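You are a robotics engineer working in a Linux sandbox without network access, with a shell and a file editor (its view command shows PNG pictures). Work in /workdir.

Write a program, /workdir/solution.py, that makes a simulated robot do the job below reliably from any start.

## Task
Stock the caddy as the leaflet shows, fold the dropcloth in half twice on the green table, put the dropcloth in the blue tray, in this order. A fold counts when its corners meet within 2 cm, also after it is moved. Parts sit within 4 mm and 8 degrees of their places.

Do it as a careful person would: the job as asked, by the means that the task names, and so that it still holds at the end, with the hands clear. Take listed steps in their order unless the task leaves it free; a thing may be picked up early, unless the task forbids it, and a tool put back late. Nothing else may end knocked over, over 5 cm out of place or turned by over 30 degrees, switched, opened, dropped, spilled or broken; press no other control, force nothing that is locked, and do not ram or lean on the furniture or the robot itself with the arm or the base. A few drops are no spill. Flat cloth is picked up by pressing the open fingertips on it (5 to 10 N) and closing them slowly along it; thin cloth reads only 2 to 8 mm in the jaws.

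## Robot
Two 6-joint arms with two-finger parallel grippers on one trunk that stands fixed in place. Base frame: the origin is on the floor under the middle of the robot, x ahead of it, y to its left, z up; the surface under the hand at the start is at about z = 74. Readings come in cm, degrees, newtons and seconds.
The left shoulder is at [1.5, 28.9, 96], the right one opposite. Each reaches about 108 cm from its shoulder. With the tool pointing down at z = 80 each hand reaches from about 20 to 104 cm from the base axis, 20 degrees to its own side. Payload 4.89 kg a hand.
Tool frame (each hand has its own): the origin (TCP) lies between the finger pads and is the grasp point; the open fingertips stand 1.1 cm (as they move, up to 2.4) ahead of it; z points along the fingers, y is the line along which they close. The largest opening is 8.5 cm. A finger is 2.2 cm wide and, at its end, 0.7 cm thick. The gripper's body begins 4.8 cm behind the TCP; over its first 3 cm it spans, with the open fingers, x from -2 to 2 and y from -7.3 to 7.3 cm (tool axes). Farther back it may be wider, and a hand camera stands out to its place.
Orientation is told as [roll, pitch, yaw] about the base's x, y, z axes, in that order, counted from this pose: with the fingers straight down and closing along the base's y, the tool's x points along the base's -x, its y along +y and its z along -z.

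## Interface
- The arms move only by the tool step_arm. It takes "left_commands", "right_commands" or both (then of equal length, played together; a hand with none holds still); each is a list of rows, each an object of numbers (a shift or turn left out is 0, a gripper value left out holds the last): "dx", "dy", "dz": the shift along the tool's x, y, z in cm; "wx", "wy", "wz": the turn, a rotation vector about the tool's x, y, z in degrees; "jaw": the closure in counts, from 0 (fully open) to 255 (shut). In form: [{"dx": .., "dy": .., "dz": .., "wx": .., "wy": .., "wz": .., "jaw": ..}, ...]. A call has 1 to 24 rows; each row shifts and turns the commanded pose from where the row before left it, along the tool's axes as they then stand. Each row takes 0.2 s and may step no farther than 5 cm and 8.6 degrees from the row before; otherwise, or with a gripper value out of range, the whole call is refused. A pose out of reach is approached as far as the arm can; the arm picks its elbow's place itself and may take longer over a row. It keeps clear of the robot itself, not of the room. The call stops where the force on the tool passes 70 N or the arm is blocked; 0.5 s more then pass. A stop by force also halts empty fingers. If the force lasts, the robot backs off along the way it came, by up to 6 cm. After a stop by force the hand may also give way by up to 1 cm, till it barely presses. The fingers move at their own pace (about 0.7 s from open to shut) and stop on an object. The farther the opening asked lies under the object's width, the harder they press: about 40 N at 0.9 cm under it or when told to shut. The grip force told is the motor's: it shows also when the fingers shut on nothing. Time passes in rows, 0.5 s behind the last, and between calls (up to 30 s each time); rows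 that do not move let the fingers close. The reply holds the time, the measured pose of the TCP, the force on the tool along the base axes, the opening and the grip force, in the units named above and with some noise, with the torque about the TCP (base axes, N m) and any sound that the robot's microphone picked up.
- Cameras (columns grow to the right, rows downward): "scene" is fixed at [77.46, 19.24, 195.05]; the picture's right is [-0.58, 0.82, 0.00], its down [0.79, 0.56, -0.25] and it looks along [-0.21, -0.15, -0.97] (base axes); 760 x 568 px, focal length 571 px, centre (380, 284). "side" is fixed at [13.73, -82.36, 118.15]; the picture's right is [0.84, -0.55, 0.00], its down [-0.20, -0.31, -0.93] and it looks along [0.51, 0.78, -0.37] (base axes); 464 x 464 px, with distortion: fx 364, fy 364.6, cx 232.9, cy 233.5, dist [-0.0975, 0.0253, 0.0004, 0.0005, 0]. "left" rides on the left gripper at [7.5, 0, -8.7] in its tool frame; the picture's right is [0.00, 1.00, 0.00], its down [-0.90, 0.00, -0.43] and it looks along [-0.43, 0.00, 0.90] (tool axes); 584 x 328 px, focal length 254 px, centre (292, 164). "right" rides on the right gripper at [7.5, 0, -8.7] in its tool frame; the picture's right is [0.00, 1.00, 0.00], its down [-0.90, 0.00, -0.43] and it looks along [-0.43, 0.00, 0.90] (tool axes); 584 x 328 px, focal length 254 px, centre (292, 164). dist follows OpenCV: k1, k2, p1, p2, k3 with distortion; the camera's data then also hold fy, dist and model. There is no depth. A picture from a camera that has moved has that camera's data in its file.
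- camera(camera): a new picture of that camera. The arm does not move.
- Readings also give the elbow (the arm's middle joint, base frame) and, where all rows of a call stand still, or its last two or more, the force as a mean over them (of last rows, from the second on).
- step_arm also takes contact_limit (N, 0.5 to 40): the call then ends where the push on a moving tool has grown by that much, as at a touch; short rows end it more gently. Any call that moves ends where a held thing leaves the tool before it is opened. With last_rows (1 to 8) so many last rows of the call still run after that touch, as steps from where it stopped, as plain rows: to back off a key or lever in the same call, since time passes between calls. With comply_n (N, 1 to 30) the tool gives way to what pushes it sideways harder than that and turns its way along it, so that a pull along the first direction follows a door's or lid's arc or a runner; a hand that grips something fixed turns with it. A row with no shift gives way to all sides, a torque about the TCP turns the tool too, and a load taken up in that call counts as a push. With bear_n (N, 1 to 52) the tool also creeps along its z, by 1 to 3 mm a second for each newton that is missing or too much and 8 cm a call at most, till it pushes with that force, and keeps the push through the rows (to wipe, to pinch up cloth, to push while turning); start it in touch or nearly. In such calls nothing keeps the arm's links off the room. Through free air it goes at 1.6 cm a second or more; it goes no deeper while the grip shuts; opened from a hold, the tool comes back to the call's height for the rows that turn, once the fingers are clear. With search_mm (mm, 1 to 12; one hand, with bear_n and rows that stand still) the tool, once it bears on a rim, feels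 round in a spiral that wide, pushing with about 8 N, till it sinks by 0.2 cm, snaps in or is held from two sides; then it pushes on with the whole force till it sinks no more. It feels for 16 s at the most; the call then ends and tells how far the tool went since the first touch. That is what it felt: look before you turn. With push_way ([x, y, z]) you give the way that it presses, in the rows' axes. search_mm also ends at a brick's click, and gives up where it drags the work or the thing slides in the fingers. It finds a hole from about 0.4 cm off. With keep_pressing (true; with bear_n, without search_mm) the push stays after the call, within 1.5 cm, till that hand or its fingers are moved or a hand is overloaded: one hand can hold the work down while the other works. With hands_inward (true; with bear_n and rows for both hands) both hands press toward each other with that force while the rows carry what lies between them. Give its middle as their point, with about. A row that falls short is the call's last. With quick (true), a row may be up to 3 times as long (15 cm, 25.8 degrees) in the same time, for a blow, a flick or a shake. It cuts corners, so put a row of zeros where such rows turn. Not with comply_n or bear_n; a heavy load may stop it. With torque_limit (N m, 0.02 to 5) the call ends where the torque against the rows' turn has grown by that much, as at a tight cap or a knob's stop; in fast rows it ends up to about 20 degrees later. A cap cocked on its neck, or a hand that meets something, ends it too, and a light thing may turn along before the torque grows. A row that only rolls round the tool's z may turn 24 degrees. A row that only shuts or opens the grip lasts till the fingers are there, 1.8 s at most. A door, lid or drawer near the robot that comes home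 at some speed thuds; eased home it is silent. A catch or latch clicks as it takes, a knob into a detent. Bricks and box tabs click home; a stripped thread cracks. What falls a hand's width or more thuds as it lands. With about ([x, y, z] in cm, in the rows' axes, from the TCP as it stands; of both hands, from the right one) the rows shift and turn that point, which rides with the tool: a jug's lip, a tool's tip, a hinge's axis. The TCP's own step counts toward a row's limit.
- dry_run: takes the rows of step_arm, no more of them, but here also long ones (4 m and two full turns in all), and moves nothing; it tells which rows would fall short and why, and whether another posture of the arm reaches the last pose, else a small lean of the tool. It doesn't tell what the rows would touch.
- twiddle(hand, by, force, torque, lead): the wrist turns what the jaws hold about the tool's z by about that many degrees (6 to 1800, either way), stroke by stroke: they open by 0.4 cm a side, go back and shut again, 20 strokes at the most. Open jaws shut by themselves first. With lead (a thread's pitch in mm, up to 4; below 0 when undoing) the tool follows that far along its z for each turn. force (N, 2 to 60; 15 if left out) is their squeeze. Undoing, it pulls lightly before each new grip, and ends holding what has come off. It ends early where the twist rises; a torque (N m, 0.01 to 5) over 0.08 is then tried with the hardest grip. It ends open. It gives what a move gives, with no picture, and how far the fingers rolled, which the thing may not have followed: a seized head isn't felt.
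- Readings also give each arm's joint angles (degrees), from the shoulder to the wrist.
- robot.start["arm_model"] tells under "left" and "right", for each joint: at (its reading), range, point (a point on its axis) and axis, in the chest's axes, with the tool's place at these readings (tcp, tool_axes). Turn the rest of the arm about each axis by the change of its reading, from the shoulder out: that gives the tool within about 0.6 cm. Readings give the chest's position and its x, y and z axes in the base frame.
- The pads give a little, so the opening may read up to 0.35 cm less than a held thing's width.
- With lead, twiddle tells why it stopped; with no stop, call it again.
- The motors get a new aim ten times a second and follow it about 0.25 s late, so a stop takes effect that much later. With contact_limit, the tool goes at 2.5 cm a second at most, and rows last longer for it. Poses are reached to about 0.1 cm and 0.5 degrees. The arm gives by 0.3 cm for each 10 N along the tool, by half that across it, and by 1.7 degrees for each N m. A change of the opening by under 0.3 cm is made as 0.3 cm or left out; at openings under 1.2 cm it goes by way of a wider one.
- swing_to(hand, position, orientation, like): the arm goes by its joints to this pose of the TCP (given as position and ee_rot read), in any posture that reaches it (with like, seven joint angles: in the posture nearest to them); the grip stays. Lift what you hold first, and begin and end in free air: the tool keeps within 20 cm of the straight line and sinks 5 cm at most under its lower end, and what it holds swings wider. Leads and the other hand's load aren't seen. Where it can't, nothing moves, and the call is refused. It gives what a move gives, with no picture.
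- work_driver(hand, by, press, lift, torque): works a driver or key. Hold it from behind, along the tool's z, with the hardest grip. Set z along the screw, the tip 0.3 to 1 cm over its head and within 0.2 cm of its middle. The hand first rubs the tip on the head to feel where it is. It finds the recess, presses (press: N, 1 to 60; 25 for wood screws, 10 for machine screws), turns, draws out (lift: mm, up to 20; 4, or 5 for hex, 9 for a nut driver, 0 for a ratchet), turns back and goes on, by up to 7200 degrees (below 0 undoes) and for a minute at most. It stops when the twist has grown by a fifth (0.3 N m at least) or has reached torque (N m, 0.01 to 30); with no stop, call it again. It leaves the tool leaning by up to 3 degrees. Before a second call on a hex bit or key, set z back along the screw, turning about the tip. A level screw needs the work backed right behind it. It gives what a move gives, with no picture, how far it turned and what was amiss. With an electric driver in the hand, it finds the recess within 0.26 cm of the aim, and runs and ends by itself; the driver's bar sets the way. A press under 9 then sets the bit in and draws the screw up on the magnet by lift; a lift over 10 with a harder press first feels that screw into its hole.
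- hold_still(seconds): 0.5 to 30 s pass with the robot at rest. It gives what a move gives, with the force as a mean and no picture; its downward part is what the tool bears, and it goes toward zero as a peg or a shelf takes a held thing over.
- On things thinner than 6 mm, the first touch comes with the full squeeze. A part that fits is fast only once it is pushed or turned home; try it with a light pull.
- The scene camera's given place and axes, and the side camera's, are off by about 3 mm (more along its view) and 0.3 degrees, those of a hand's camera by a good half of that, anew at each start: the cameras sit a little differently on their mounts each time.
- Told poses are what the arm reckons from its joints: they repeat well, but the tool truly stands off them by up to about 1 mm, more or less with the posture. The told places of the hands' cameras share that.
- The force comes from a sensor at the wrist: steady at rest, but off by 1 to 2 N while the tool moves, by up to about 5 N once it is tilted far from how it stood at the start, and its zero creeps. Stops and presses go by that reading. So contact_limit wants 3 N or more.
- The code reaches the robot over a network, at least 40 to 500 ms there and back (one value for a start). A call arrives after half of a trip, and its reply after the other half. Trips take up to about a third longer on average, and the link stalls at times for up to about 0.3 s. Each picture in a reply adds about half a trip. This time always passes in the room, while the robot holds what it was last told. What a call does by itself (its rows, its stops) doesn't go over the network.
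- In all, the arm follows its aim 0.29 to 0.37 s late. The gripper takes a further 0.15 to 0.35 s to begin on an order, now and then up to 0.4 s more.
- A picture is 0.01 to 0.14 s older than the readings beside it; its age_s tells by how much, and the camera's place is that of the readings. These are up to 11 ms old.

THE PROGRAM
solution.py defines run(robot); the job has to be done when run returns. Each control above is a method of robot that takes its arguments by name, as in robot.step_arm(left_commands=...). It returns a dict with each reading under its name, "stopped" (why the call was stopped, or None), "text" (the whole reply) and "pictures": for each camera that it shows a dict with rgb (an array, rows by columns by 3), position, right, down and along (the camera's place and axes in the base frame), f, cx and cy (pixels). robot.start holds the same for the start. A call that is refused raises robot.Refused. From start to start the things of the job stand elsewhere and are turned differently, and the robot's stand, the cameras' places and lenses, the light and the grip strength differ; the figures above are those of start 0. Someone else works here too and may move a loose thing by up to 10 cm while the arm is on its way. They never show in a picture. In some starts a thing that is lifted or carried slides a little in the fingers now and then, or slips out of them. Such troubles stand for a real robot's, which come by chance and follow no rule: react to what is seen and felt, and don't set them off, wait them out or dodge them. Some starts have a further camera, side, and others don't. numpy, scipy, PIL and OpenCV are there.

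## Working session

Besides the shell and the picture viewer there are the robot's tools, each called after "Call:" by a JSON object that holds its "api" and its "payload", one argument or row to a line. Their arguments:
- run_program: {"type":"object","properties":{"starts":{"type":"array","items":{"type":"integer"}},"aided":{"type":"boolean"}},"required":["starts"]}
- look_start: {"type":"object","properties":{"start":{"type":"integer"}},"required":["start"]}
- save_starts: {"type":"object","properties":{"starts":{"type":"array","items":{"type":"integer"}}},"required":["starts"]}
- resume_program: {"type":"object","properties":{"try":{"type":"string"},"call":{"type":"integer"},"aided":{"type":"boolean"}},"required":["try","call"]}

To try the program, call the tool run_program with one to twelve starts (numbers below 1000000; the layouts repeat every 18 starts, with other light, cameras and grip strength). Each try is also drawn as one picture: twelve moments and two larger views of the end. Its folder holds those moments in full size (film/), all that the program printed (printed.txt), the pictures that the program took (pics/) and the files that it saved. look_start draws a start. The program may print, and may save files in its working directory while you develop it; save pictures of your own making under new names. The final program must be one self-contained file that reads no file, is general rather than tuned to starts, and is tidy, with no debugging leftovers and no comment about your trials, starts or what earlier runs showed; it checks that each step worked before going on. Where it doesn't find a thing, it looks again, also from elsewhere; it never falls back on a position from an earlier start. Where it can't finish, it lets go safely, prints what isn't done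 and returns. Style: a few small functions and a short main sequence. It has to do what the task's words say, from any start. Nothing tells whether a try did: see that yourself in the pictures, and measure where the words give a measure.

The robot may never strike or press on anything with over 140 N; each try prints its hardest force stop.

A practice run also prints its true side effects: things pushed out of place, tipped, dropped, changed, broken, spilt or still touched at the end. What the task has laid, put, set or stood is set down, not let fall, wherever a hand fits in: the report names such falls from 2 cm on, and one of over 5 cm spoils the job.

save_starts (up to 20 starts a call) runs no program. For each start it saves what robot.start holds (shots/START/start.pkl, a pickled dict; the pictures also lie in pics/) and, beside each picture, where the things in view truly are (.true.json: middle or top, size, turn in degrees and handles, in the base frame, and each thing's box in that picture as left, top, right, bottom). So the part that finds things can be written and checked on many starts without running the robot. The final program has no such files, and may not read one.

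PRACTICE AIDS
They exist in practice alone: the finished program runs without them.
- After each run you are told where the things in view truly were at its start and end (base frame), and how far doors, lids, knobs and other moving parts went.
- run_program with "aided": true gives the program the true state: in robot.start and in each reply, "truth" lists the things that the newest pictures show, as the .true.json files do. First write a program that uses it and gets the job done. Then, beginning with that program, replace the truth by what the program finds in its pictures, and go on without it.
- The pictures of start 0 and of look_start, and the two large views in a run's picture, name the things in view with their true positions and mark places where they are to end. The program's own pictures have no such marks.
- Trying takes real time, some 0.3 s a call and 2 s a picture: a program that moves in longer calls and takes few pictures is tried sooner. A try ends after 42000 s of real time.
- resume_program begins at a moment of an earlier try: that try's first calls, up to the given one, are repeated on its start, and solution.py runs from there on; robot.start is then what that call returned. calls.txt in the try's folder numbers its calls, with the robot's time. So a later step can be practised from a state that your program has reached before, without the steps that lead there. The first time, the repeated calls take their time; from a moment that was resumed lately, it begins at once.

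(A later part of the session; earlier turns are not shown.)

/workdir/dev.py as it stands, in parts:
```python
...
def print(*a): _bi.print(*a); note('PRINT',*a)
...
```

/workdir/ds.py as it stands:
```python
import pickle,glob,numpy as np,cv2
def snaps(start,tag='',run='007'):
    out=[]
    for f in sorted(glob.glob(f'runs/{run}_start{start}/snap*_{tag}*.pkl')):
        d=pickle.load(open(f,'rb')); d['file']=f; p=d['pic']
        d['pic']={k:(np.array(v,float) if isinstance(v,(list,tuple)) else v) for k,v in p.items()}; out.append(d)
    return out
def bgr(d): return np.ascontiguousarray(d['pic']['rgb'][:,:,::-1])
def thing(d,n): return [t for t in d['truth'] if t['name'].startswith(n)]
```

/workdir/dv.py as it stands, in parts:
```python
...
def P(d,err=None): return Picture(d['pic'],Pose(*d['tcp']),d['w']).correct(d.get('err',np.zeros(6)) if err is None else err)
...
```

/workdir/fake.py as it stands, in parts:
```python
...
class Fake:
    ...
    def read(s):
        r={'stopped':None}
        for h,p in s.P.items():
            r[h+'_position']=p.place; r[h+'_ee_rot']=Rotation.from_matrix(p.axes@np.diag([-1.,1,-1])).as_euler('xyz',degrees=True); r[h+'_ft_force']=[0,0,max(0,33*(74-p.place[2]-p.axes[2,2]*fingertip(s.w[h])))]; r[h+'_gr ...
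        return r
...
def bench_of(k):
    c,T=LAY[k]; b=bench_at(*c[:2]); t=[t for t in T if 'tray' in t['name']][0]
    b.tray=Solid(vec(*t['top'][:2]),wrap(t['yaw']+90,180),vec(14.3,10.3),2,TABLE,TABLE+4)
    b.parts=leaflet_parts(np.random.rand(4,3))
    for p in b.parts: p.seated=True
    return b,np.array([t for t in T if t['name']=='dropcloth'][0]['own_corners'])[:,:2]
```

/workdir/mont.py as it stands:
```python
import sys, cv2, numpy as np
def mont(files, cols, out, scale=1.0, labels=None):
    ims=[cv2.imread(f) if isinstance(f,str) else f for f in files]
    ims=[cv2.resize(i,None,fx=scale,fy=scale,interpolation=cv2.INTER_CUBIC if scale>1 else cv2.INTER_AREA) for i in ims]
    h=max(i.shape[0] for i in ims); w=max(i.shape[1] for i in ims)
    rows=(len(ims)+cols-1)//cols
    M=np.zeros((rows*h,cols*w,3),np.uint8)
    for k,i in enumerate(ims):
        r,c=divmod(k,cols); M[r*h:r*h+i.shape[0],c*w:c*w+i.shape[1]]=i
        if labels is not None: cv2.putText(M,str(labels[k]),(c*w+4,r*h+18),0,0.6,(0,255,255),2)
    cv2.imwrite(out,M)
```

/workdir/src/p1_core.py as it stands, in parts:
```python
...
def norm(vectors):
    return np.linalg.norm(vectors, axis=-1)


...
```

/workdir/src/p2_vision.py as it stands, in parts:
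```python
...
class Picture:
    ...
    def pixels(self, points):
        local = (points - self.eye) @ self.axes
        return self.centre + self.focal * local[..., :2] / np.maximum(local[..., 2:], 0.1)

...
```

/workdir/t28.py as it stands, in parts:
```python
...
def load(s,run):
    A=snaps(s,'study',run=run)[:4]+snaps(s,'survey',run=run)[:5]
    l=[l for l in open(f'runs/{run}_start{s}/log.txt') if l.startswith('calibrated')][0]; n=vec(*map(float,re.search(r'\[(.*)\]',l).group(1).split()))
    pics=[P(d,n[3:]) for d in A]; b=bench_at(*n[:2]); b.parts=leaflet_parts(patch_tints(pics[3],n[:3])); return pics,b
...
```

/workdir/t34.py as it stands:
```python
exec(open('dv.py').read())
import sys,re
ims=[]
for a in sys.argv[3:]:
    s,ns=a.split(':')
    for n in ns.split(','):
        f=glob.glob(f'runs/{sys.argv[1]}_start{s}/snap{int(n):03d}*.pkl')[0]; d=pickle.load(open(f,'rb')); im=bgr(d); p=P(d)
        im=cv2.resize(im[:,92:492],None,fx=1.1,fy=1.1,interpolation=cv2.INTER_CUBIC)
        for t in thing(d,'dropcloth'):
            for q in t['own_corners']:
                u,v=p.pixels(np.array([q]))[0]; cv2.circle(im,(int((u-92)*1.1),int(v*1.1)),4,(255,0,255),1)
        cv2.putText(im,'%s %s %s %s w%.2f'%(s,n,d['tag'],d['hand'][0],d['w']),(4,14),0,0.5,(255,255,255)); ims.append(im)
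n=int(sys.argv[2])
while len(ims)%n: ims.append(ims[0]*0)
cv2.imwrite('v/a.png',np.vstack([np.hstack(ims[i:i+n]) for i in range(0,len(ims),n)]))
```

View /workdir/v/a.png

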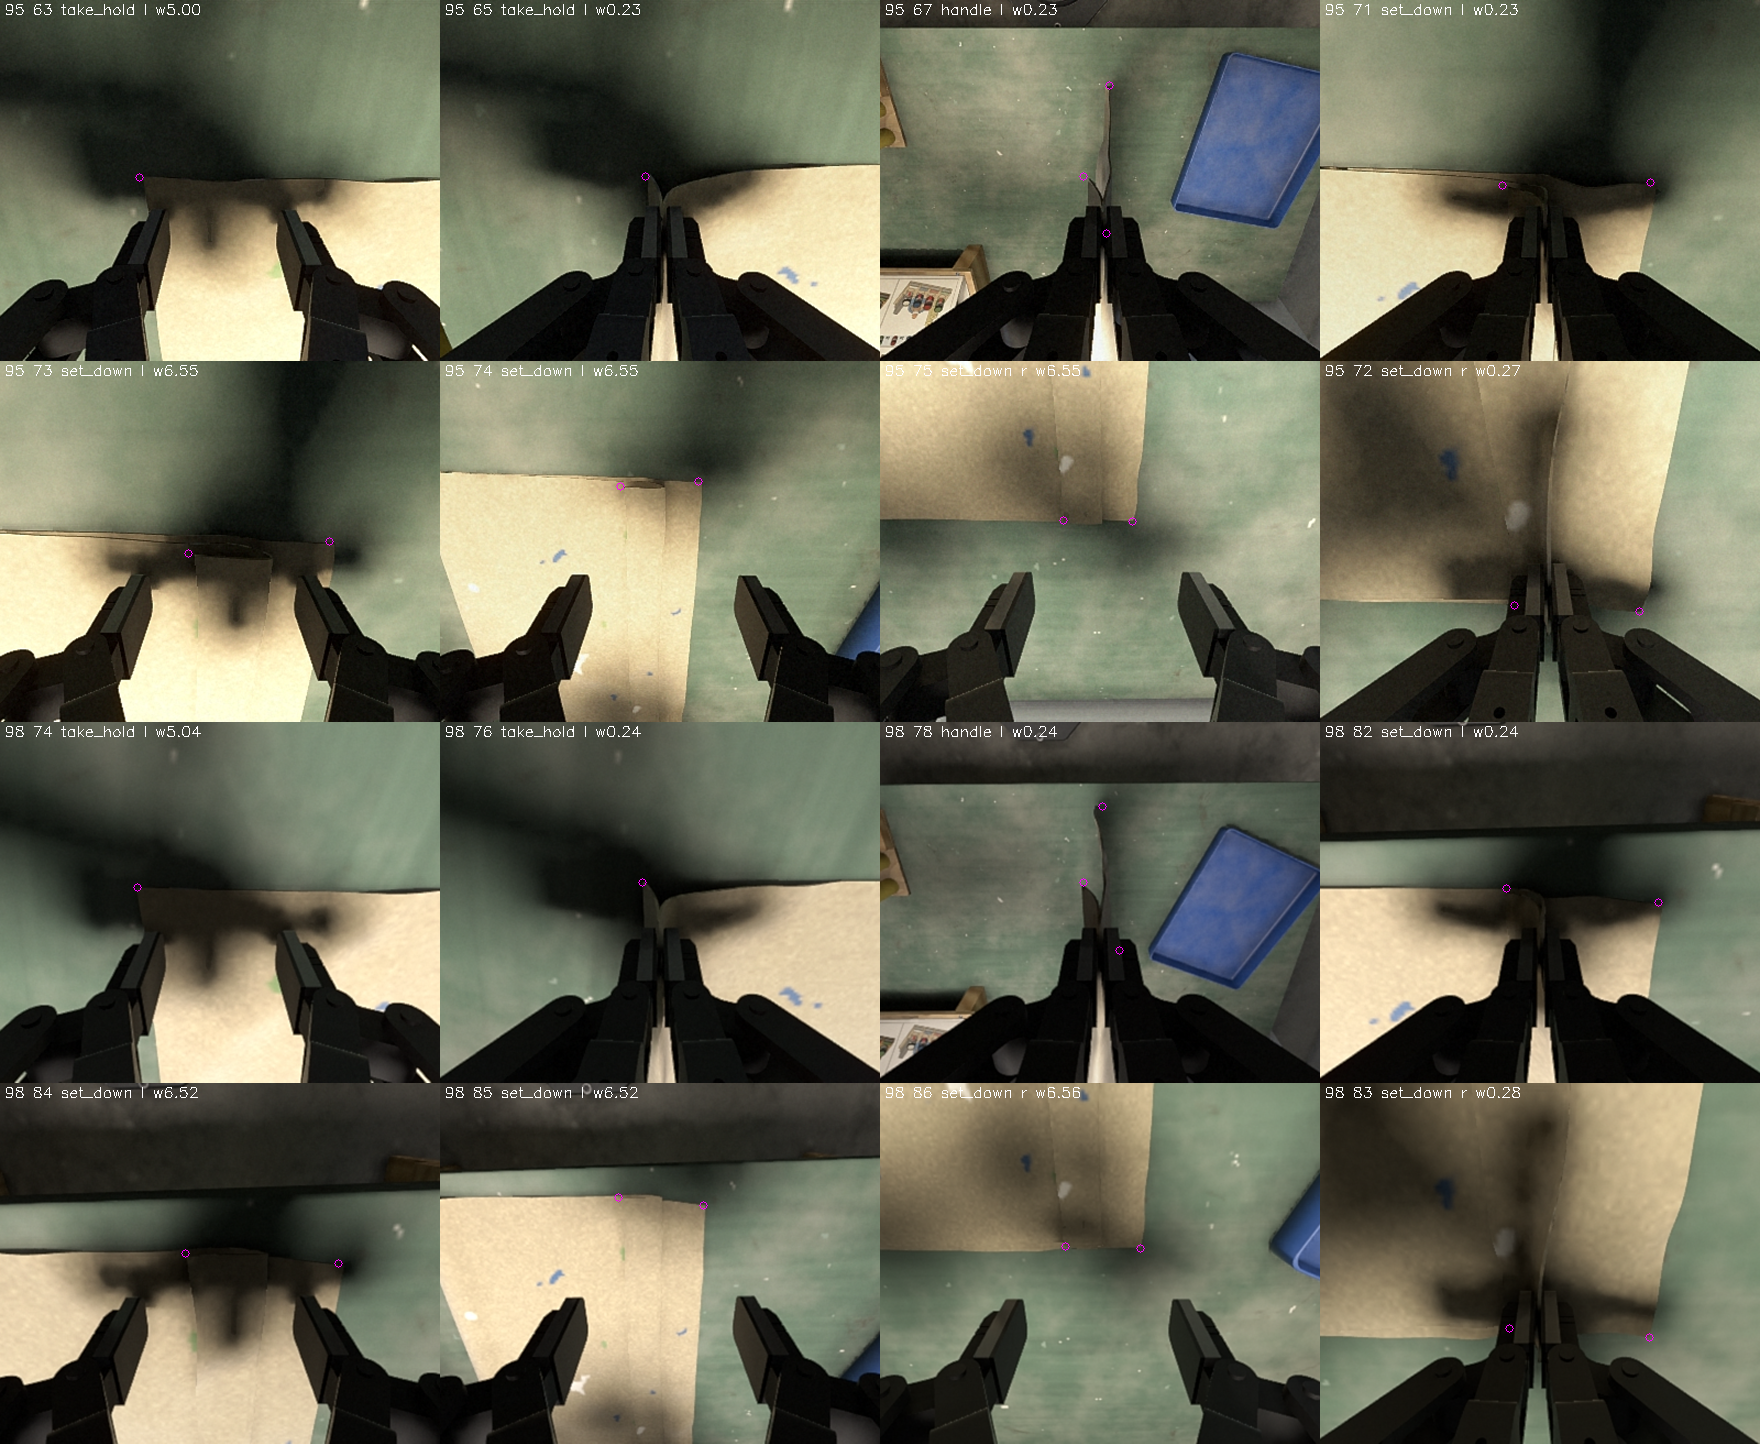

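```bash
cd /workdir && python3 t34.py 017 4 95:70,68,79,81,83,87,90,89 105:69,71,73,67 98:81,79 95:80,86
```

```text
(no output)
```

View /workdir/v/a.png

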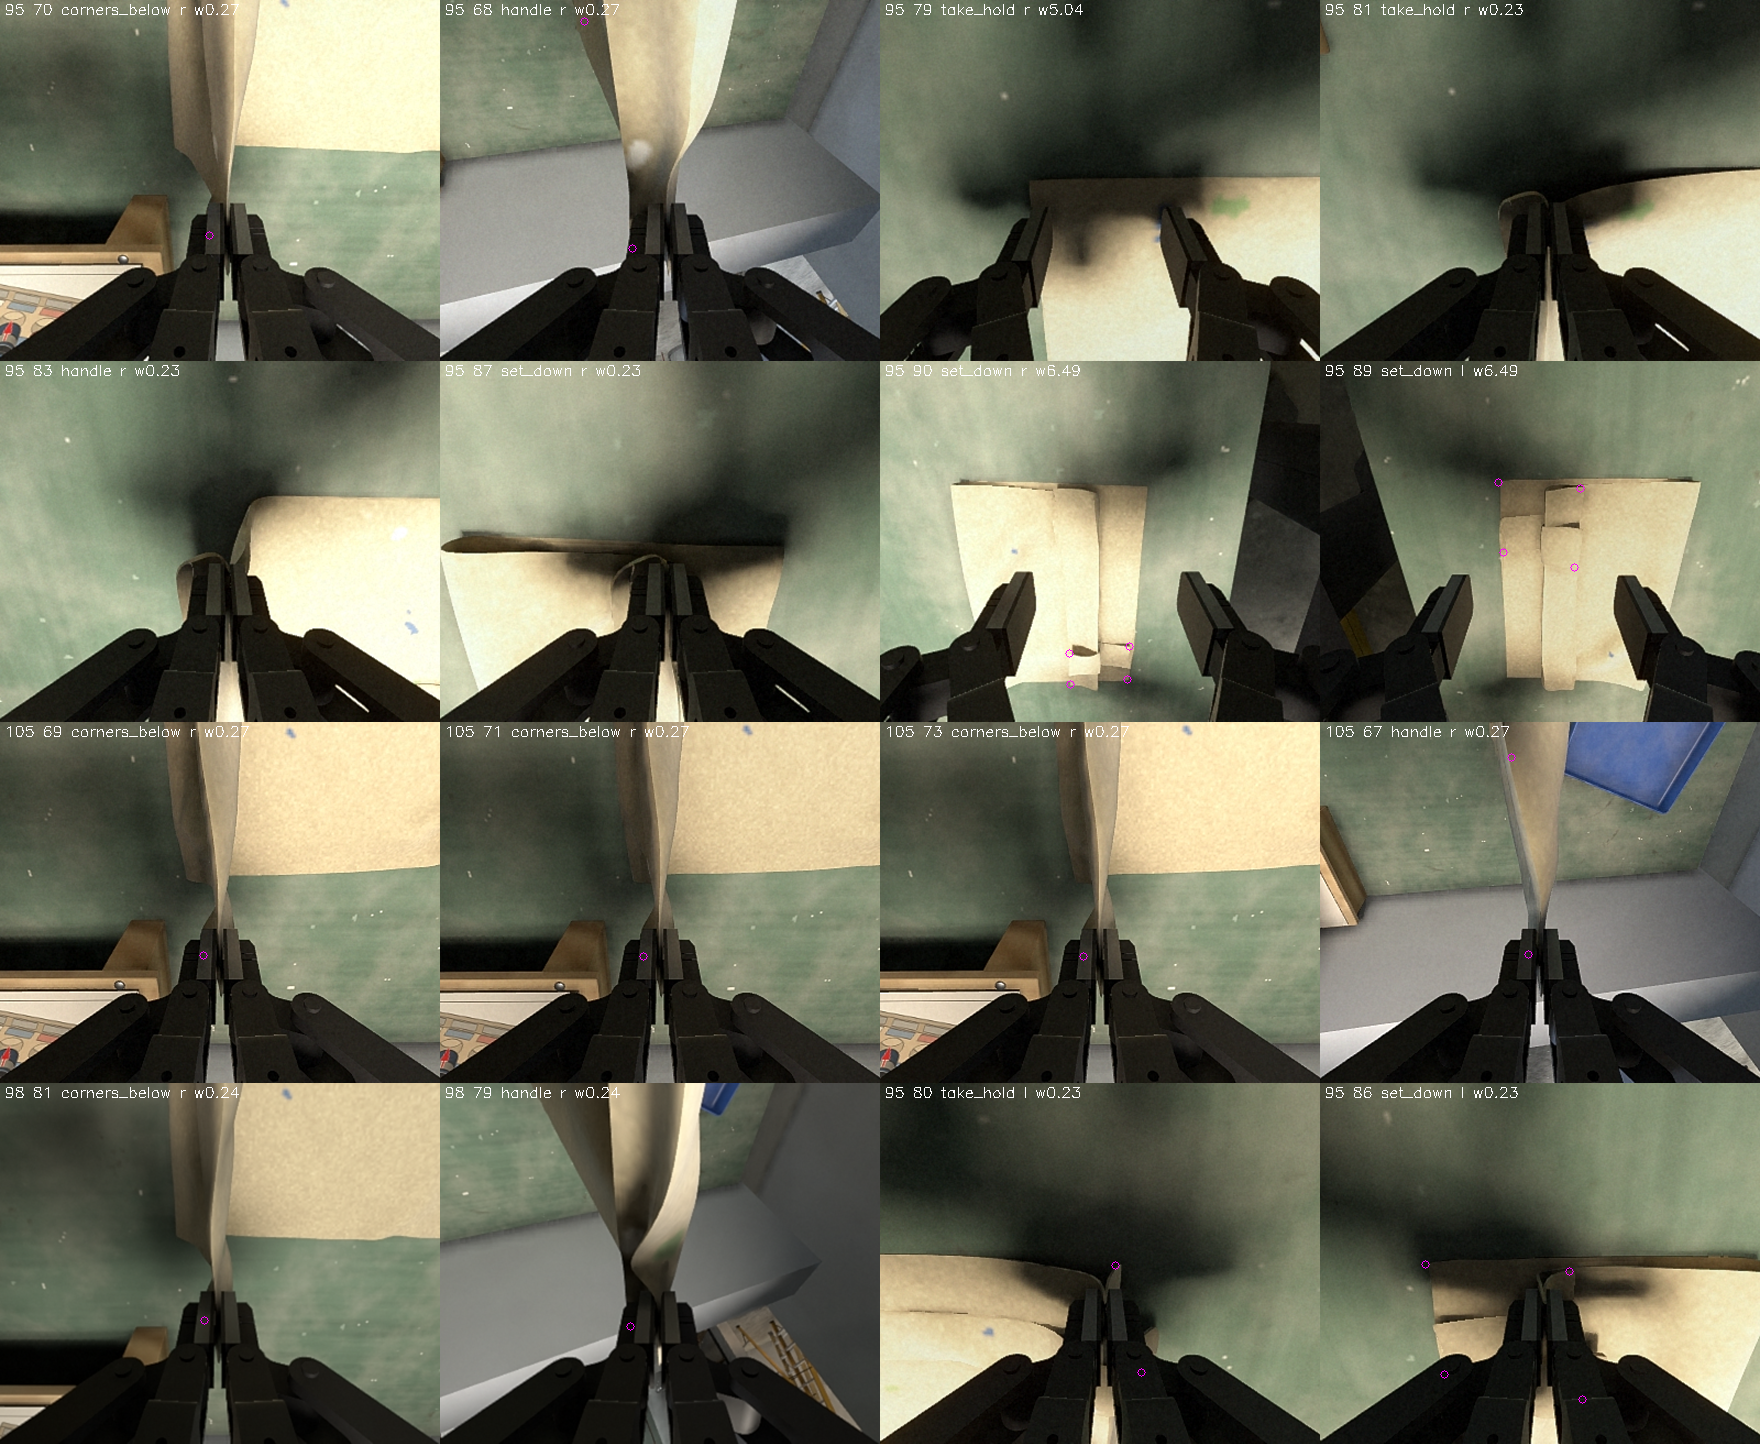

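```bash
cd /workdir && cat > t40.py <<'E'
exec(open('dv.py').read())
import sys
# usage: RUN ncols half start:snap:corner ...   zoom on a true corner
ims=[]; H=int(sys.argv[3])
for a in sys.argv[4:]:
    s,n,k=a.split(':')
    f=glob.glob(f'runs/{sys.argv[1]}_start{s}/snap{int(n):03d}*.pkl')[0]; d=pickle.load(open(f,'rb')); im=cv2.copyMakeBorder(bgr(d),200,200,200,200,0); p=P(d)
    C=np.array(thing(d,'dropcloth')[0]['own_corners']); u,v=(p.pixels(C[int(k):int(k)+1])[0]+200).astype(int); z=400/(2*H)
    im=cv2.resize(im[v-H:v+H,u-H:u+H],(400,400),interpolation=cv2.INTER_CUBIC)
    for q in p.pixels(C)+200: cv2.circle(im,(int((q[0]-u+H)*z),int((q[1]-v+H)*z)),5,(255,0,255),1)
    cv2.putText(im,'%s %s %s'%(a,d['tag'],C[int(k)].round(1)),(4,14),0,0.45,(255,255,255)); ims.append(im)
n=int(sys.argv[2])
while len(ims)%n: ims.append(ims[0]*0)
cv2.imwrite('v/a.png',np.vstack([np.hstack(ims[i:i+n]) for i in range(0,len(ims),n)]))
E
python3 t40.py 017 4 70 95:70:1 95:75:1 95:77:1 95:79:1 105:69:1 105:73:1 98:81:1 98:86:1
```

```text
(no output)
```

View /workdir/v/a.png

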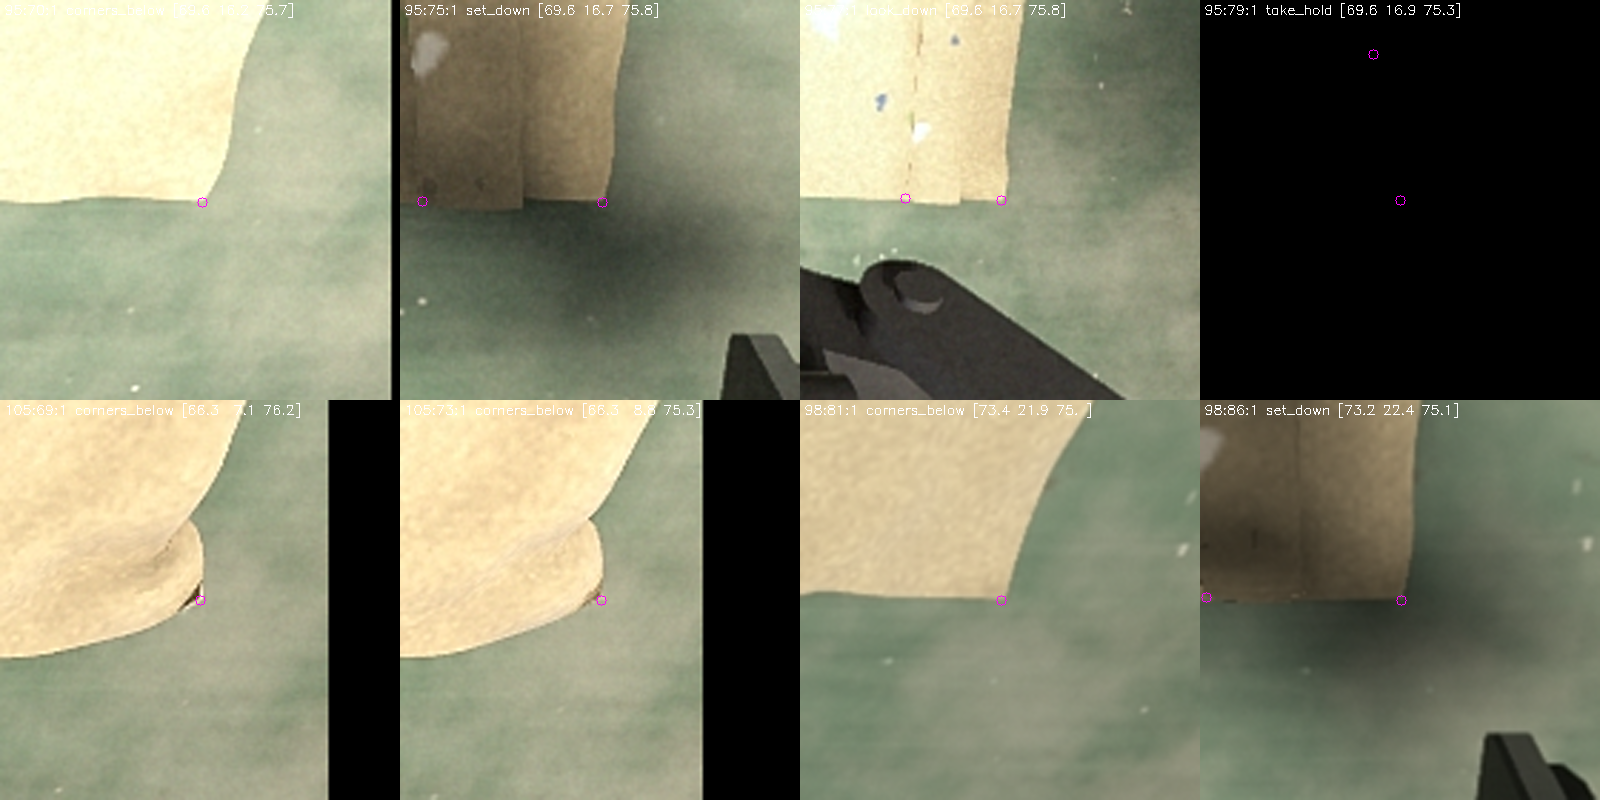

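```bash
cd /workdir && cat > t41.py <<'E'
import re,sys,numpy as np
np.set_printoptions(precision=0,suppress=True,linewidth=200)
num=lambda s:[float(x) for x in re.findall(r'-?\d+\.?\d*',s)]
run=sys.argv[1]
for s in sys.argv[2:]:
    L=open(f'runs/{run}_start{s}/log.txt').read().split('\n'); k=0; t=0; print('==',s)
    for i,l in enumerate(L):
        m=re.search(r' t [\d.]+ (\d+)',l)
        if m: t=int(m.group(1))//60
        if l.startswith('PLAN'): name=l.split()[1][:6]; n=num(l); hands=np.array([num(x) for x in re.findall(r'\[([^\]]*)\]',l) if len(num(x))==3]); span=num(l[l.index(')'):])[1]; w=''
        if l.startswith('PINCH'): w=l[8]+' '+l.split()[-2]
        if l.startswith('CLOTH hung'):
            c=np.array(num(l)[:12]).reshape(4,3); H=hands[:len(hands)//2]-(0,0,2.5); d=np.linalg.norm(c[:,None]-H,axis=-1)
            nxt=next((x for x in L[i+1:] if x.startswith('CLOTH')),l); e=num(nxt[nxt.index('sides'):])[:4]
            free=[j for j in range(4) if j not in d.argmin(0)]
            print(k,t,name,'span',round(span),w,'held',d.argmin(0),d.min(0),'free z',c[free,2]-74,'apart',round(np.linalg.norm(c[free[0]]-c[free[1]])),'-> sides',np.array(e),'open',num(nxt)[12]); k+=1
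E
python3 t41.py 017 91 94 95 96 97 98 101 103 105 107
```

```text
== 91
0 29 traili span 0 l 0.39 held [3] [4.] free z [31.  9. 21.] apart 22 -> sides [18. 13. 30. 25.] open 0.37
1 44 spread span 40 r 0.28 held [3 1] [4. 2.] free z [27. 16.] apart 16 -> sides [21. 29. 36. 21.] open 0.44
2 53 spread span 27 l 0.20 held [1 2] [3. 2.] free z [2. 4.] apart 29 -> sides [42. 32. 33. 30.] open 0.78
3 63 spread span 50 r 0.25 held [2 0] [2. 2.] free z [19. 14.] apart 20 -> sides [36. 25. 48. 31.] open 0.52
4 74 spread span 29 l 0.25 held [0 3] [2. 2.] free z [4. 5.] apart 32 -> sides [37. 33. 42. 32.] open 0.84
5 85 first_ span 32 l 0.25 held [2 1] [2. 3.] free z [6. 2.] apart 35 -> sides [26. 34. 31. 34.] open 0.55
== 94
0 34 traili span 0 l 0.32 held [2] [14.] free z [21. 22. 39.] apart 12 -> sides [14. 31.  9. 21.] open 0.22
1 41 spread span 31 r 0.20 held [2 1] [16.  7.] free z [15. 29.] apart 20 -> sides [31. 25. 16. 23.] open 0.52
2 57 spread span 34 l 0.15 held [1 0] [8. 4.] free z [25. 18.] apart 39 -> sides [33. 17. 36. 24.] open 0.61
3 71 traili span 0 l 0.41 held [0] [3.] free z [23. 11. 36.] apart 13 -> sides [33. 13. 25. 24.] open 0.28
4 81 spread span 39 r 0.41 held [0 2] [4. 2.] free z [35. 34.] apart 14 -> sides [33.  8. 20. 22.] open 0.23
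== 95
0 31 traili span 0 l 0.32 held [3] [4.] free z [28.  9. 23.] apart 20 -> sides [17. 17. 26. 24.] open 0.32
1 41 spread span 38 r 0.23 held [3 1] [4. 1.] free z [34. 17.] apart 18 -> sides [11. 31. 34. 30.] open 0.56
2 51 spread span 29 l 0.21 held [1 2] [1. 1.] free z [5. 5.] apart 35 -> sides [38. 30. 42. 35.] open 0.85
3 65 first_ span 32 l 0.27 held [3 0] [2. 3.] free z [2. 1.] apart 35 -> sides [28. 35. 30. 35.] open 0.58
4 73 second span 22 l 0.23 held [1 0] [ 2. 16.] free z [0. 1.] apart 7 -> sides [ 8. 16.  7. 17.] open 0.27
== 96
0 27 traili span 0 l 0.15 held [3] [7.] free z [25.  9. 24.] apart 21 -> sides [24. 29. 17. 22.] open 0.33
1 37 spread span 44 r 0.25 held [3 1] [6. 2.] free z [10. 20.] apart 23 -> sides [47. 22. 25. 29.] open 0.63
2 45 spread span 44 l 0.21 held [1 0] [2. 3.] free z [14.  9.] apart 47 -> sides [46. 16. 44. 29.] open 0.76
3 55 spread span 29 r 0.29 held [0 3] [3. 2.] free z [6. 6.] apart 29 -> sides [29. 31. 41. 24.] open 0.72
4 66 spread span 43 l 0.40 held [3 1] [2. 4.] free z [21. 19.] apart 29 -> sides [36. 25. 37. 10.] open 0.41
5 75 spread span 32 r 0.36 held [1 0] [ 4. 11.] free z [33. 35.] apart 16 -> sides [40. 28. 16. 11.] open 0.33
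6 87 spread span 33 l 0.32 held [0 1] [11.  3.] free z [33. 33.] apart 18 -> sides [39. 25. 17. 10.] open 0.31
== 97
0 24 traili span 0 l 0.59 held [3] [4.] free z [31. 10. 23.] apart 22 -> sides [22. 15. 35. 28.] open 0.33
1 31 spread span 44 r 0.27 held [3 1] [4. 2.] free z [16. 17.] apart 15 -> sides [35. 21. 34. 17.] open 0.38
2 41 spread span 21 l 0.41 held [1 2] [2. 2.] free z [37. 17.] apart 21 -> sides [35. 26. 24. 13.] open 0.27
3 54 traili span 0 l 0.41 held [3] [3.] free z [57. 22. 14.] apart 38 -> sides [34.  7. 38.  9.] open 0.29
4 63 spread span 36 r 0.24 held [3 2] [3. 6.] free z [50. 32.] apart 38 -> sides [30. 14. 44. 10.] open 0.25
5 74 spread span 36 l 0.32 held [2 0] [ 6. 11.] free z [33. 34.] apart 40 -> sides [44. 10. 38.  9.] open 0.33
== 98
0 26 traili span 0 l 0.28 held [3] [6.] free z [30. 12. 22.] apart 20 -> sides [10.  6. 25. 21.] open 0.25
1 35 spread span 36 r 0.20 held [3 1] [6. 4.] free z [43. 48.] apart 10 -> sides [11.  5. 29. 20.] open 0.3
2 47 spread span 40 l 0.28 held [1 3] [4. 8.] free z [34. 39.] apart 11 -> sides [15.  7. 29. 20.] open 0.32
3 58 spread span 41 r 0.28 held [3 1] [8. 4.] free z [15. 18.] apart 22 -> sides [39. 27. 33. 21.] open 0.5
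4 67 spread span 27 l 0.24 held [1 2] [4. 2.] free z [9. 3.] apart 33 -> sides [36. 27. 44. 35.] open 0.83
5 77 first_ span 31 l 0.24 held [3 0] [3. 3.] free z [3. 2.] apart 33 -> sides [29. 35. 30. 35.] open 0.58
== 101
0 31 traili span 0 l 0.24 held [3] [7.] free z [31.  9. 20.] apart 22 -> sides [27. 10. 30. 14.] open 0.37
1 40 spread span 41 r 0.24 held [3 1] [7. 1.] free z [15. 17.] apart 25 -> sides [48. 14. 35. 30.] open 0.54
2 48 spread span 45 l 0.20 held [1 0] [1. 2.] free z [13. 11.] apart 50 -> sides [47. 14. 50. 27.] open 0.77
3 57 spread span 25 r 0.20 held [0 3] [1. 2.] free z [5. 3.] apart 23 -> sides [31. 24. 41. 25.] open 0.66
4 66 spread span 43 l 0.24 held [3 1] [2. 8.] free z [14. 21.] apart 38 -> sides [40. 17. 44. 19.] open 0.47
5 76 spread span 38 r 0.20 held [1 0] [9. 3.] free z [24. 23.] apart 27 -> sides [40. 18. 24. 13.] open 0.37
6 85 spread span 33 l 0.20 held [0 2] [3. 1.] free z [22. 20.] apart 31 -> sides [43. 27. 40. 25.] open 0.45
7 96 spread span 39 r 0.24 held [2 3] [1. 5.] free z [20. 20.] apart 24 -> sides [28. 30. 43. 10.] open 0.39
8 107 spread span 30 l 0.36 held [3 1] [5. 2.] free z [26. 24.] apart 35 -> sides [43. 26. 41. 23.] open 0.25
== 103
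0 27 traili span 0 l 0.32 held [3] [3.] free z [30.  9. 23.] apart 23 -> sides [27. 20. 28. 25.] open 0.28
1 37 spread span 43 r 0.40 held [3 1] [3. 4.] free z [13. 24.] apart 28 -> sides [42. 13. 39. 28.] open 0.49
2 45 spread span 41 l 0.24 held [1 0] [4. 1.] free z [22. 12.] apart 44 -> sides [42.  9. 48. 26.] open 0.59
3 54 spread span 24 r 0.24 held [0 3] [1. 2.] free z [8. 6.] apart 15 -> sides [33. 19. 40. 22.] open 0.59
4 63 spread span 41 l 0.32 held [3 1] [2. 1.] free z [16. 25.] apart 32 -> sides [34. 18. 34.  9.] open 0.39
5 74 spread span 33 r 0.44 held [1 0] [1. 4.] free z [36. 27.] apart 25 -> sides [34. 18. 22. 17.] open 0.33
6 87 spread span 28 l 0.20 held [0 2] [4. 1.] free z [21. 26.] apart 33 -> sides [39. 27. 39. 21.] open 0.43
7 95 spread span 24 r 0.24 held [2 1] [0. 2.] free z [4. 7.] apart 18 -> sides [42. 21. 29. 22.] open 0.65
8 105 spread span 42 l 0.48 held [1 3] [2. 4.] free z [20. 16.] apart 34 -> sides [44. 25. 41. 18.] open 0.21
== 105
0 30 traili span 0 l 0.27 held [3] [8.] free z [30. 10. 21.] apart 21 -> sides [17. 17. 25. 16.] open 0.37
1 39 spread span 38 r 0.24 held [3 1] [7. 2.] free z [22. 16.] apart 15 -> sides [20. 27. 38. 22.] open 0.38
2 51 spread span 26 l 0.24 held [1 2] [2. 2.] free z [7. 4.] apart 33 -> sides [38. 28. 43. 36.] open 0.84
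3 61 first_ span 31 l 0.27 held [3 0] [3. 3.] free z [2. 1.] apart 33 -> sides [28. 32. 29. 35.] open 0.58
== 107
0 25 traili span 0 l 0.40 held [3] [4.] free z [30. 11. 20.] apart 20 -> sides [12. 10. 33. 23.] open 0.28
1 34 spread span 36 r 0.45 held [3 1] [4. 4.] free z [32. 52.] apart 28 -> sides [20.  9. 36. 19.] open 0.26
2 45 spread span 25 l 0.28 held [1 0] [4. 7.] free z [52. 21.] apart 35 -> sides [23. 10. 22. 20.] open 0.28
3 55 spread span 22 r 0.25 held [0 3] [5. 2.] free z [18.  8.] apart 18 -> sides [17. 22. 38. 19.] open 0.43
4 65 spread span 35 l 0.25 held [3 2] [2. 2.] free z [26. 20.] apart 31 -> sides [34. 28. 35. 15.] open 0.53
5 74 spread span 32 r 0.20 held [2 0] [ 2. 22.] free z [28. 16.] apart 17 -> sides [13. 32. 45. 10.] open 0.43
6 83 spread span 26 l 0.28 held [0 3] [19.  2.] free z [36. 18.] apart 29 -> sides [17. 28. 38. 26.] open 0.33
7 93 spread span 34 r 0.40 held [3 2] [2. 4.] free z [49. 28.] apart 23 -> sides [22. 16. 39. 32.] open 0.33
```

```bash
cd /workdir && awk '/^PLAN spread/{n++} n>=2' runs/017_start95/log.txt | grep -vE "snap|CLOTH|sheet|rect" | sed -E 's/  +/ /g; s/([0-9]\.[0-9])[0-9]+/\1/g' | cut -c1-150 | head -64; grep -n "force" runs/017_start95/log.txt | grep -v "^.*V " | cut -c1-260; sed -n '395,402p' runs/017_start95/calls.txt | cut -c1-200
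```

```text
PLAN spreading_plans ([ 69.1 -16. ] [47.0 -0.2]) -54.6 28.5 (None None) ([ 25.9 -4.3 126.4] [ 26.2 24.0 126.4]) ([79.0 -4.3 81.4] [79.1 24.2 81.4])
 > take_hold l 17 [47.0, -0.1, 77.6] [0.1, -0.1, 98.0] F [-0.1, 1.7, 0.7] w 5.5 0.1 t 482.4 2836 
 > take_hold l 5 [47.0, -0.1, 76.1] [0.1, -0.1, 98.0] F [0.6, 2.1, 1.8] w 5.5 0.2 t 484.8 2868 
 > nudge l 3 [47.0, -0.1, 76.1] [0.1, 0.0, 98.0] F [-0.1, 2.9, 5.8] w 5.5 0.6 t 486.5 2891 
 > nudge l 3 [47.0, -0.1, 76.1] [0.1, -0.1, 98.0] F [-0.7, 3.3, 8.3] w 5.5 1.3 t 488.1 2913 
 > nudge l 13 [47.1, -0.1, 76.5] [0.0, 0.1, 98.1] F [3.3, 0.2, 7.5] w 0.2 44.4 t 494.0 2992 
 > take_hold l 3 [47.0, -0.1, 78.6] [0.2, -0.1, 98.1] F [1.6, 0.8, 0.8] w 0.2 43.9 t 496.1 3022 
PINCH ((l [47.0 -0.2] [0.9 0.1] 0.2 43.9))
 > lead r 24 [25.8, -4.1, 126.5] [0.8, 0.0, -27.2] F [-0.2, 11.4, -0.3] w 0.2 43.4 t 502.3 3115 
 > lead l 24 [26.3, 24.0, 126.5] [7.0, 1.3, 43.9] F [1.5, -9.1, -0.1] w 0.2 44.2 t 502.3 3115 
 > lead r 24 [77.1, -4.0, 82.8] [0.6, -0.2, -27.2] F [0.0, 5.6, 0.1] w 0.2 43.4 t 509.1 3219 
 > lead l 24 [77.2, 23.9, 82.7] [0.0, 0.7, 43.9] F [1.1, -4.0, 0.7] w 0.2 44.2 t 509.1 3219 
 > lead r 1 [79.0, -4.0, 81.6] [0.6, -0.2, -27.2] F [-0.5, 5.7, -0.2] w 0.2 43.6 t 510.4 3243 
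 > lead l 1 [79.0, 23.9, 81.4] [0.0, 0.7, 43.9] F [0.3, -4.0, 0.5] w 0.2 43.7 t 510.4 3243 
RELEASE ((r [79.0 -4.3] 5.0 0.2))
 > let_go_of_cloth r 1 [79.0, -4.0, 81.6] [0.6, -0.5, -27.0] F [0.0, 0.4, 0.0] w 3.2 0.1 t 512.6 3279 
 > let_go_of_cloth r 8 [79.0, -4.3, 98.1] [0.3, -0.1, -27.5] F [0.4, 0.4, -0.2] w 4.5 0.0 t 515.6 3327 
 > look_down r 6 [62.9, -2.0, 117.5] [0.2, 14.7, 0.1] F [0.0, 0.0, -0.8] w 1.4 0.2 t 518.9 3378 
 > look_down r 5 [43.9, -2.0, 117.4] [0.2, 14.7, 0.1] F [-0.1, 0.2, -0.4] w 1.4 0.0 t 522.3 3425 
hem [37.6 26.3] [38.9 -8.3] (37.8 32.1)
RELEASE ((l [79.1 24.2] 5.0 0.2))
 > let_go_of_cloth l 1 [79.1, 24.2, 81.3] [0.2, 0.4, 43.3] F [1.0, 2.0, 0.3] w 3.1 0.1 t 524.6 3450 
 > let_go_of_cloth l 8 [79.1, 24.2, 97.9] [0.2, 0.3, 43.3] F [1.0, 1.7, 0.1] w 4.5 0.0 t 527.6 3457 
V 4 {'force': 8, 'force2': 8, 'force3': 10, 'w1': 5.0, 'w2': 5.0, 'w3': 5.0, 'depth': 3.6, 'inset': 1.5, 'tilt': 0, 'land': 1.2, 'wr': 6.5, 'sweep': 2
 > look_down l 7 [53.8, 18.1, 113.4] [-0.2, 14.8, -0.3] F [1.6, 1.8, 0.5] w 1.5 0.1 t 531.1 3469 
 > look_down r 7 [53.8, -12.0, 113.5] [0.2, 14.9, 0.1] F [-0.8, 0.6, -0.5] w 1.4 0.1 t 531.1 3469 
 > look_down l 3 [65.8, 18.0, 113.4] [-0.2, 15.1, -0.3] F [1.3, 1.8, 0.6] w 1.5 0.2 t 535.0 3481 
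 > look_down r 3 [65.8, -12.0, 113.5] [0.2, 14.8, 0.0] F [-0.4, 0.2, -0.3] w 1.4 0.0 t 535.0 3481 
hem [37.5 26.6] [38.9 -7.9] (45.1 43.9)
PLAN first_fold_plans ([41.1 25.2] [42.4 -6.3]) 87.6 31.6 ([52. 12.4] [0. 1.]) ([ 36.1 17.4 123.4] [ 67.1 16.7 123.5]) ([36.1 -7.5 92.4] [67.8 -7.5 92
 > take_hold l 16 [41.1, 25.2, 77.8] [-0.1, 0.1, -87.7] F [0.9, 1.9, 1.1] w 5.0 0.0 t 541.3 3502 
 > take_hold r 16 [42.5, -6.2, 77.6] [0.3, 0.1, -87.6] F [-0.3, 0.2, 1.1] w 5.0 0.1 t 541.3 3502 
 > take_hold l 5 [41.1, 25.2, 76.2] [-0.1, 0.0, -87.7] F [0.9, 2.0, 0.8] w 5.0 0.2 t 544.8 3518 
 > take_hold r 5 [42.5, -6.2, 76.2] [0.2, 0.1, -87.6] F [-1.3, -0.5, 4.2] w 5.0 1.3 t 544.8 3518 
 > nudge l 3 [41.1, 25.2, 76.2] [0.0, 0.1, -87.7] F [0.2, 2.5, 7.9] w 5.0 0.9 t 546.5 3535 
 > nudge r 3 [42.5, -6.2, 76.2] [0.2, 0.1, -87.5] F [-1.3, -0.6, 8.4] w 5.0 1.8 t 546.5 3535 
 > nudge l 12 [41.1, 25.2, 76.5] [0.0, 0.0, -87.7] F [1.8, 1.6, 1.4] w 2.2 0.2 t 555.4 3634 stopped in row 6 (left hand): the force on the tool passed
 > nudge r 12 [42.5, -6.2, 76.5] [0.1, 0.2, -87.8] F [-0.4, -0.1, 3.4] w 2.2 0.1 t 555.4 3634 stopped in row 6 (left hand): the force on the tool pass
 > nudge l 6 [41.1, 25.1, 76.5] [0.1, 0.0, -87.7] F [0.5, 1.8, 1.0] w 0.2 43.8 t 572.0 3816 
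 > nudge r 6 [42.5, -6.2, 76.5] [0.2, 0.2, -87.8] F [0.0, 0.3, 0.0] w 0.2 5.0 t 572.0 3816 
 > take_hold l 3 [41.1, 25.2, 79.0] [0.1, 0.0, -87.7] F [1.2, 2.0, 0.2] w 0.2 44.4 t 574.1 3840 
 > take_hold r 3 [42.5, -6.2, 79.0] [0.2, 0.3, -87.8] F [-0.2, 0.1, -0.2] w 0.2 4.8 t 574.1 3840 
PINCH ((l [41.1 25.2] [1. 0.0] 0.2 44.4) (r [42.4 -6.3] [1. 0.0] 0.2 4.8))
 > lead l 21 [36.1, 17.4, 123.3] [-0.2, 0.0, -0.1] F [0.9, 2.5, -0.1] w 0.2 44.2 t 580.7 3920 
 > lead r 21 [66.9, 16.6, 123.5] [17.2, -17.1, -2.6] F [0.6, -0.7, 0.3] w 0.2 5.3 t 580.7 3920 
 > lead l 18 [36.1, -7.5, 92.3] [-0.3, 0.0, -0.1] F [1.0, 1.5, 0.9] w 0.2 44.3 t 586.8 3995 
 > lead r 18 [67.8, -7.5, 92.4] [0.2, -0.1, 0.0] F [0.5, -0.2, 0.0] w 0.2 5.0 t 586.8 3995 
below left [34.6 12.4] (([35.0 18.3] 0.1))
below right [69.3 12.4] (([69.7 17.7] 0.3))
LAND [52.4 18.0] [0.0 1. ] 34.6
 > lead l 15 [36.4, 12.7, 77.6] [-0.1, -0.1, -0.8] F [0.7, 1.3, 3.8] w 0.2 43.6 t 592.4 4061 
 > lead r 15 [68.0, 12.2, 77.5] [0.0, 0.1, -1.1] F [0.5, -0.6, 0.2] w 0.2 5.6 t 592.4 4061 
RELEASE ((l [36.5 12.8] 1.2 0.2) (r [68.1 12.2] 1.2 0.2))
 > set_down l 1 [36.4, 12.8, 77.4] [-0.1, 0.0, -0.8] F [0.6, 1.5, 0.9] w 6.5 0.0 t 595.7 4103 
 > set_down r 1 [68.0, 12.2, 77.6] [0.0, 0.1, -1.0] F [0.2, -0.2, 0.1] w 6.5 0.0 t 595.7 4103 
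 > set_down l 9 [36.5, 14.8, 89.5] [-0.1, -0.1, -0.8] F [0.6, 1.8, -1.2] w 6.5 0.0 t 599.5 4115 
 > set_down r 9 [68.1, 14.2, 89.5] [0.0, 0.1, -1.0] F [-0.1, 0.1, -0.7] w 6.5 0.1 t 599.5 4115 
 > look_down l 1 [36.5, 14.8, 92.3] [-0.1, 0.0, -0.8] F [0.7, 1.2, 0.4] w 6.5 0.1 t 602.6 4126 
 > look_down r 1 [68.1, 14.2, 92.4] [0.0, 0.1, -1.0] F [-0.1, -0.2, -0.2] w 6.5 0.0 t 604.9 4133 
 > look_down l 9 [53.7, 17.9, 113.4] [-0.1, 14.6, 0.1] F [1.0, 2.0, 0.6] w 1.4 0.0 t 608.7 4145 
 > look_down r 9 [53.6, -12.1, 113.4] [0.4, 15.0, 0.0] F [-0.3, 0.0, -0.7] w 1.4 0.0 t 608.7 4145 
SCORE F1 pairs [6.3 6.3 6.7 6.7] all 35.9
 [69.2 -7.6]
 [70.3 17.3]
47:  > insert r 13 [45.9, -47.99, 80.91] [0.1, 0.1, 0.1] F [-0.1, 0.7, 0.4] w 2.52 26.0 t 99.1 491 stopped in row 13 (right hand): the force on the tool changed by as much as was asked; the commanded pose now 
69:  > insert r 11 [40.63, -41.49, 80.69] [-0.2, 0.2, -34.7] F [0.1, 0.1, -0.7] w 1.24 17.9 t 136.0 626 stopped in row 6 (right hand): the force on the tool changed by as much as was asked; the commanded pose now l
90:  > insert r 11 [42.99, -38.05, 82.4] [0.0, 0.2, 0.2] F [0.1, 0.2, 0.6] w 3.44 26.0 t 170.2 749 stopped in row 11 (right hand): the force on the tool changed by as much as was asked; the commanded pose now 
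111:  > insert r 23 [45.75, -28.2, 83.65] [0.1, 0.3, 0.2] F [0.6, 0.3, 0.9] w 3.49 26.4 t 206.2 889 stopped in row 23 (right hand): the force on the tool changed by as much as was asked; the commanded pose now 
132:  > insert r 23 [39.99, -28.2, 83.74] [-0.2, 0.0, 0.2] F [-0.4, -0.5, 0.7] w 3.49 25.9 t 241.0 1021 stopped in row 23 (right hand): the force on the tool changed by as much as was asked; the commanded pose now 
153:  > insert r 13 [34.46, -28.45, 80.74] [0.0, 0.0, 0.2] F [0.1, -0.4, 0.2] w 4.43 25.7 t 274.4 1140 stopped in row 13 (right hand): the force on the tool changed by as much as was asked; the commanded pose now 
174:  > insert r 13 [34.5, -34.79, 80.66] [0.3, 0.5, 36.2] F [0.0, -0.2, 0.5] w 4.43 26.0 t 307.3 1266 stopped in row 13 (right hand): the force on the tool changed by as much as was asked; the commanded pose now 
195:  > insert r 13 [34.56, -41.15, 80.79] [0.0, 0.0, -39.4] F [0.6, 0.1, 0.4] w 4.43 26.0 t 340.2 1389 stopped in row 13 (right hand): the force on the tool changed by as much as was asked; the commanded pose now 
216:  > insert r 13 [34.53, -47.66, 80.79] [0.0, 0.0, -39.8] F [-0.1, 0.0, 0.6] w 4.43 26.3 t 373.7 1526 stopped in row 13 (right hand): the force on the tool changed by as much as was asked; the commanded pose now 
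325:  > nudge l 12 [41.17, 25.21, 76.56] [0.0, 0.0, -87.7] F [1.8, 1.6, 1.4] w 2.25 0.2 t 555.4 3634 stopped in row 6 (left hand): the force on the tool passed its limit at 79 N (the readings are from after the 
326:  > nudge r 12 [42.57, -6.22, 76.55] [0.1, 0.2, -87.8] F [-0.4, -0.1, 3.4] w 2.29 0.1 t 555.4 3634 stopped in row 6 (left hand): the force on the tool passed its limit at 79 N (the readings are from after the 
395 574.4 s camera
396 575.0 s camera
397 575.5 s dry_run
398 580.7 s step_arm
399 581.1 s camera
400 581.6 s camera
401 582.2 s dry_run
402 586.8 s step_arm
```

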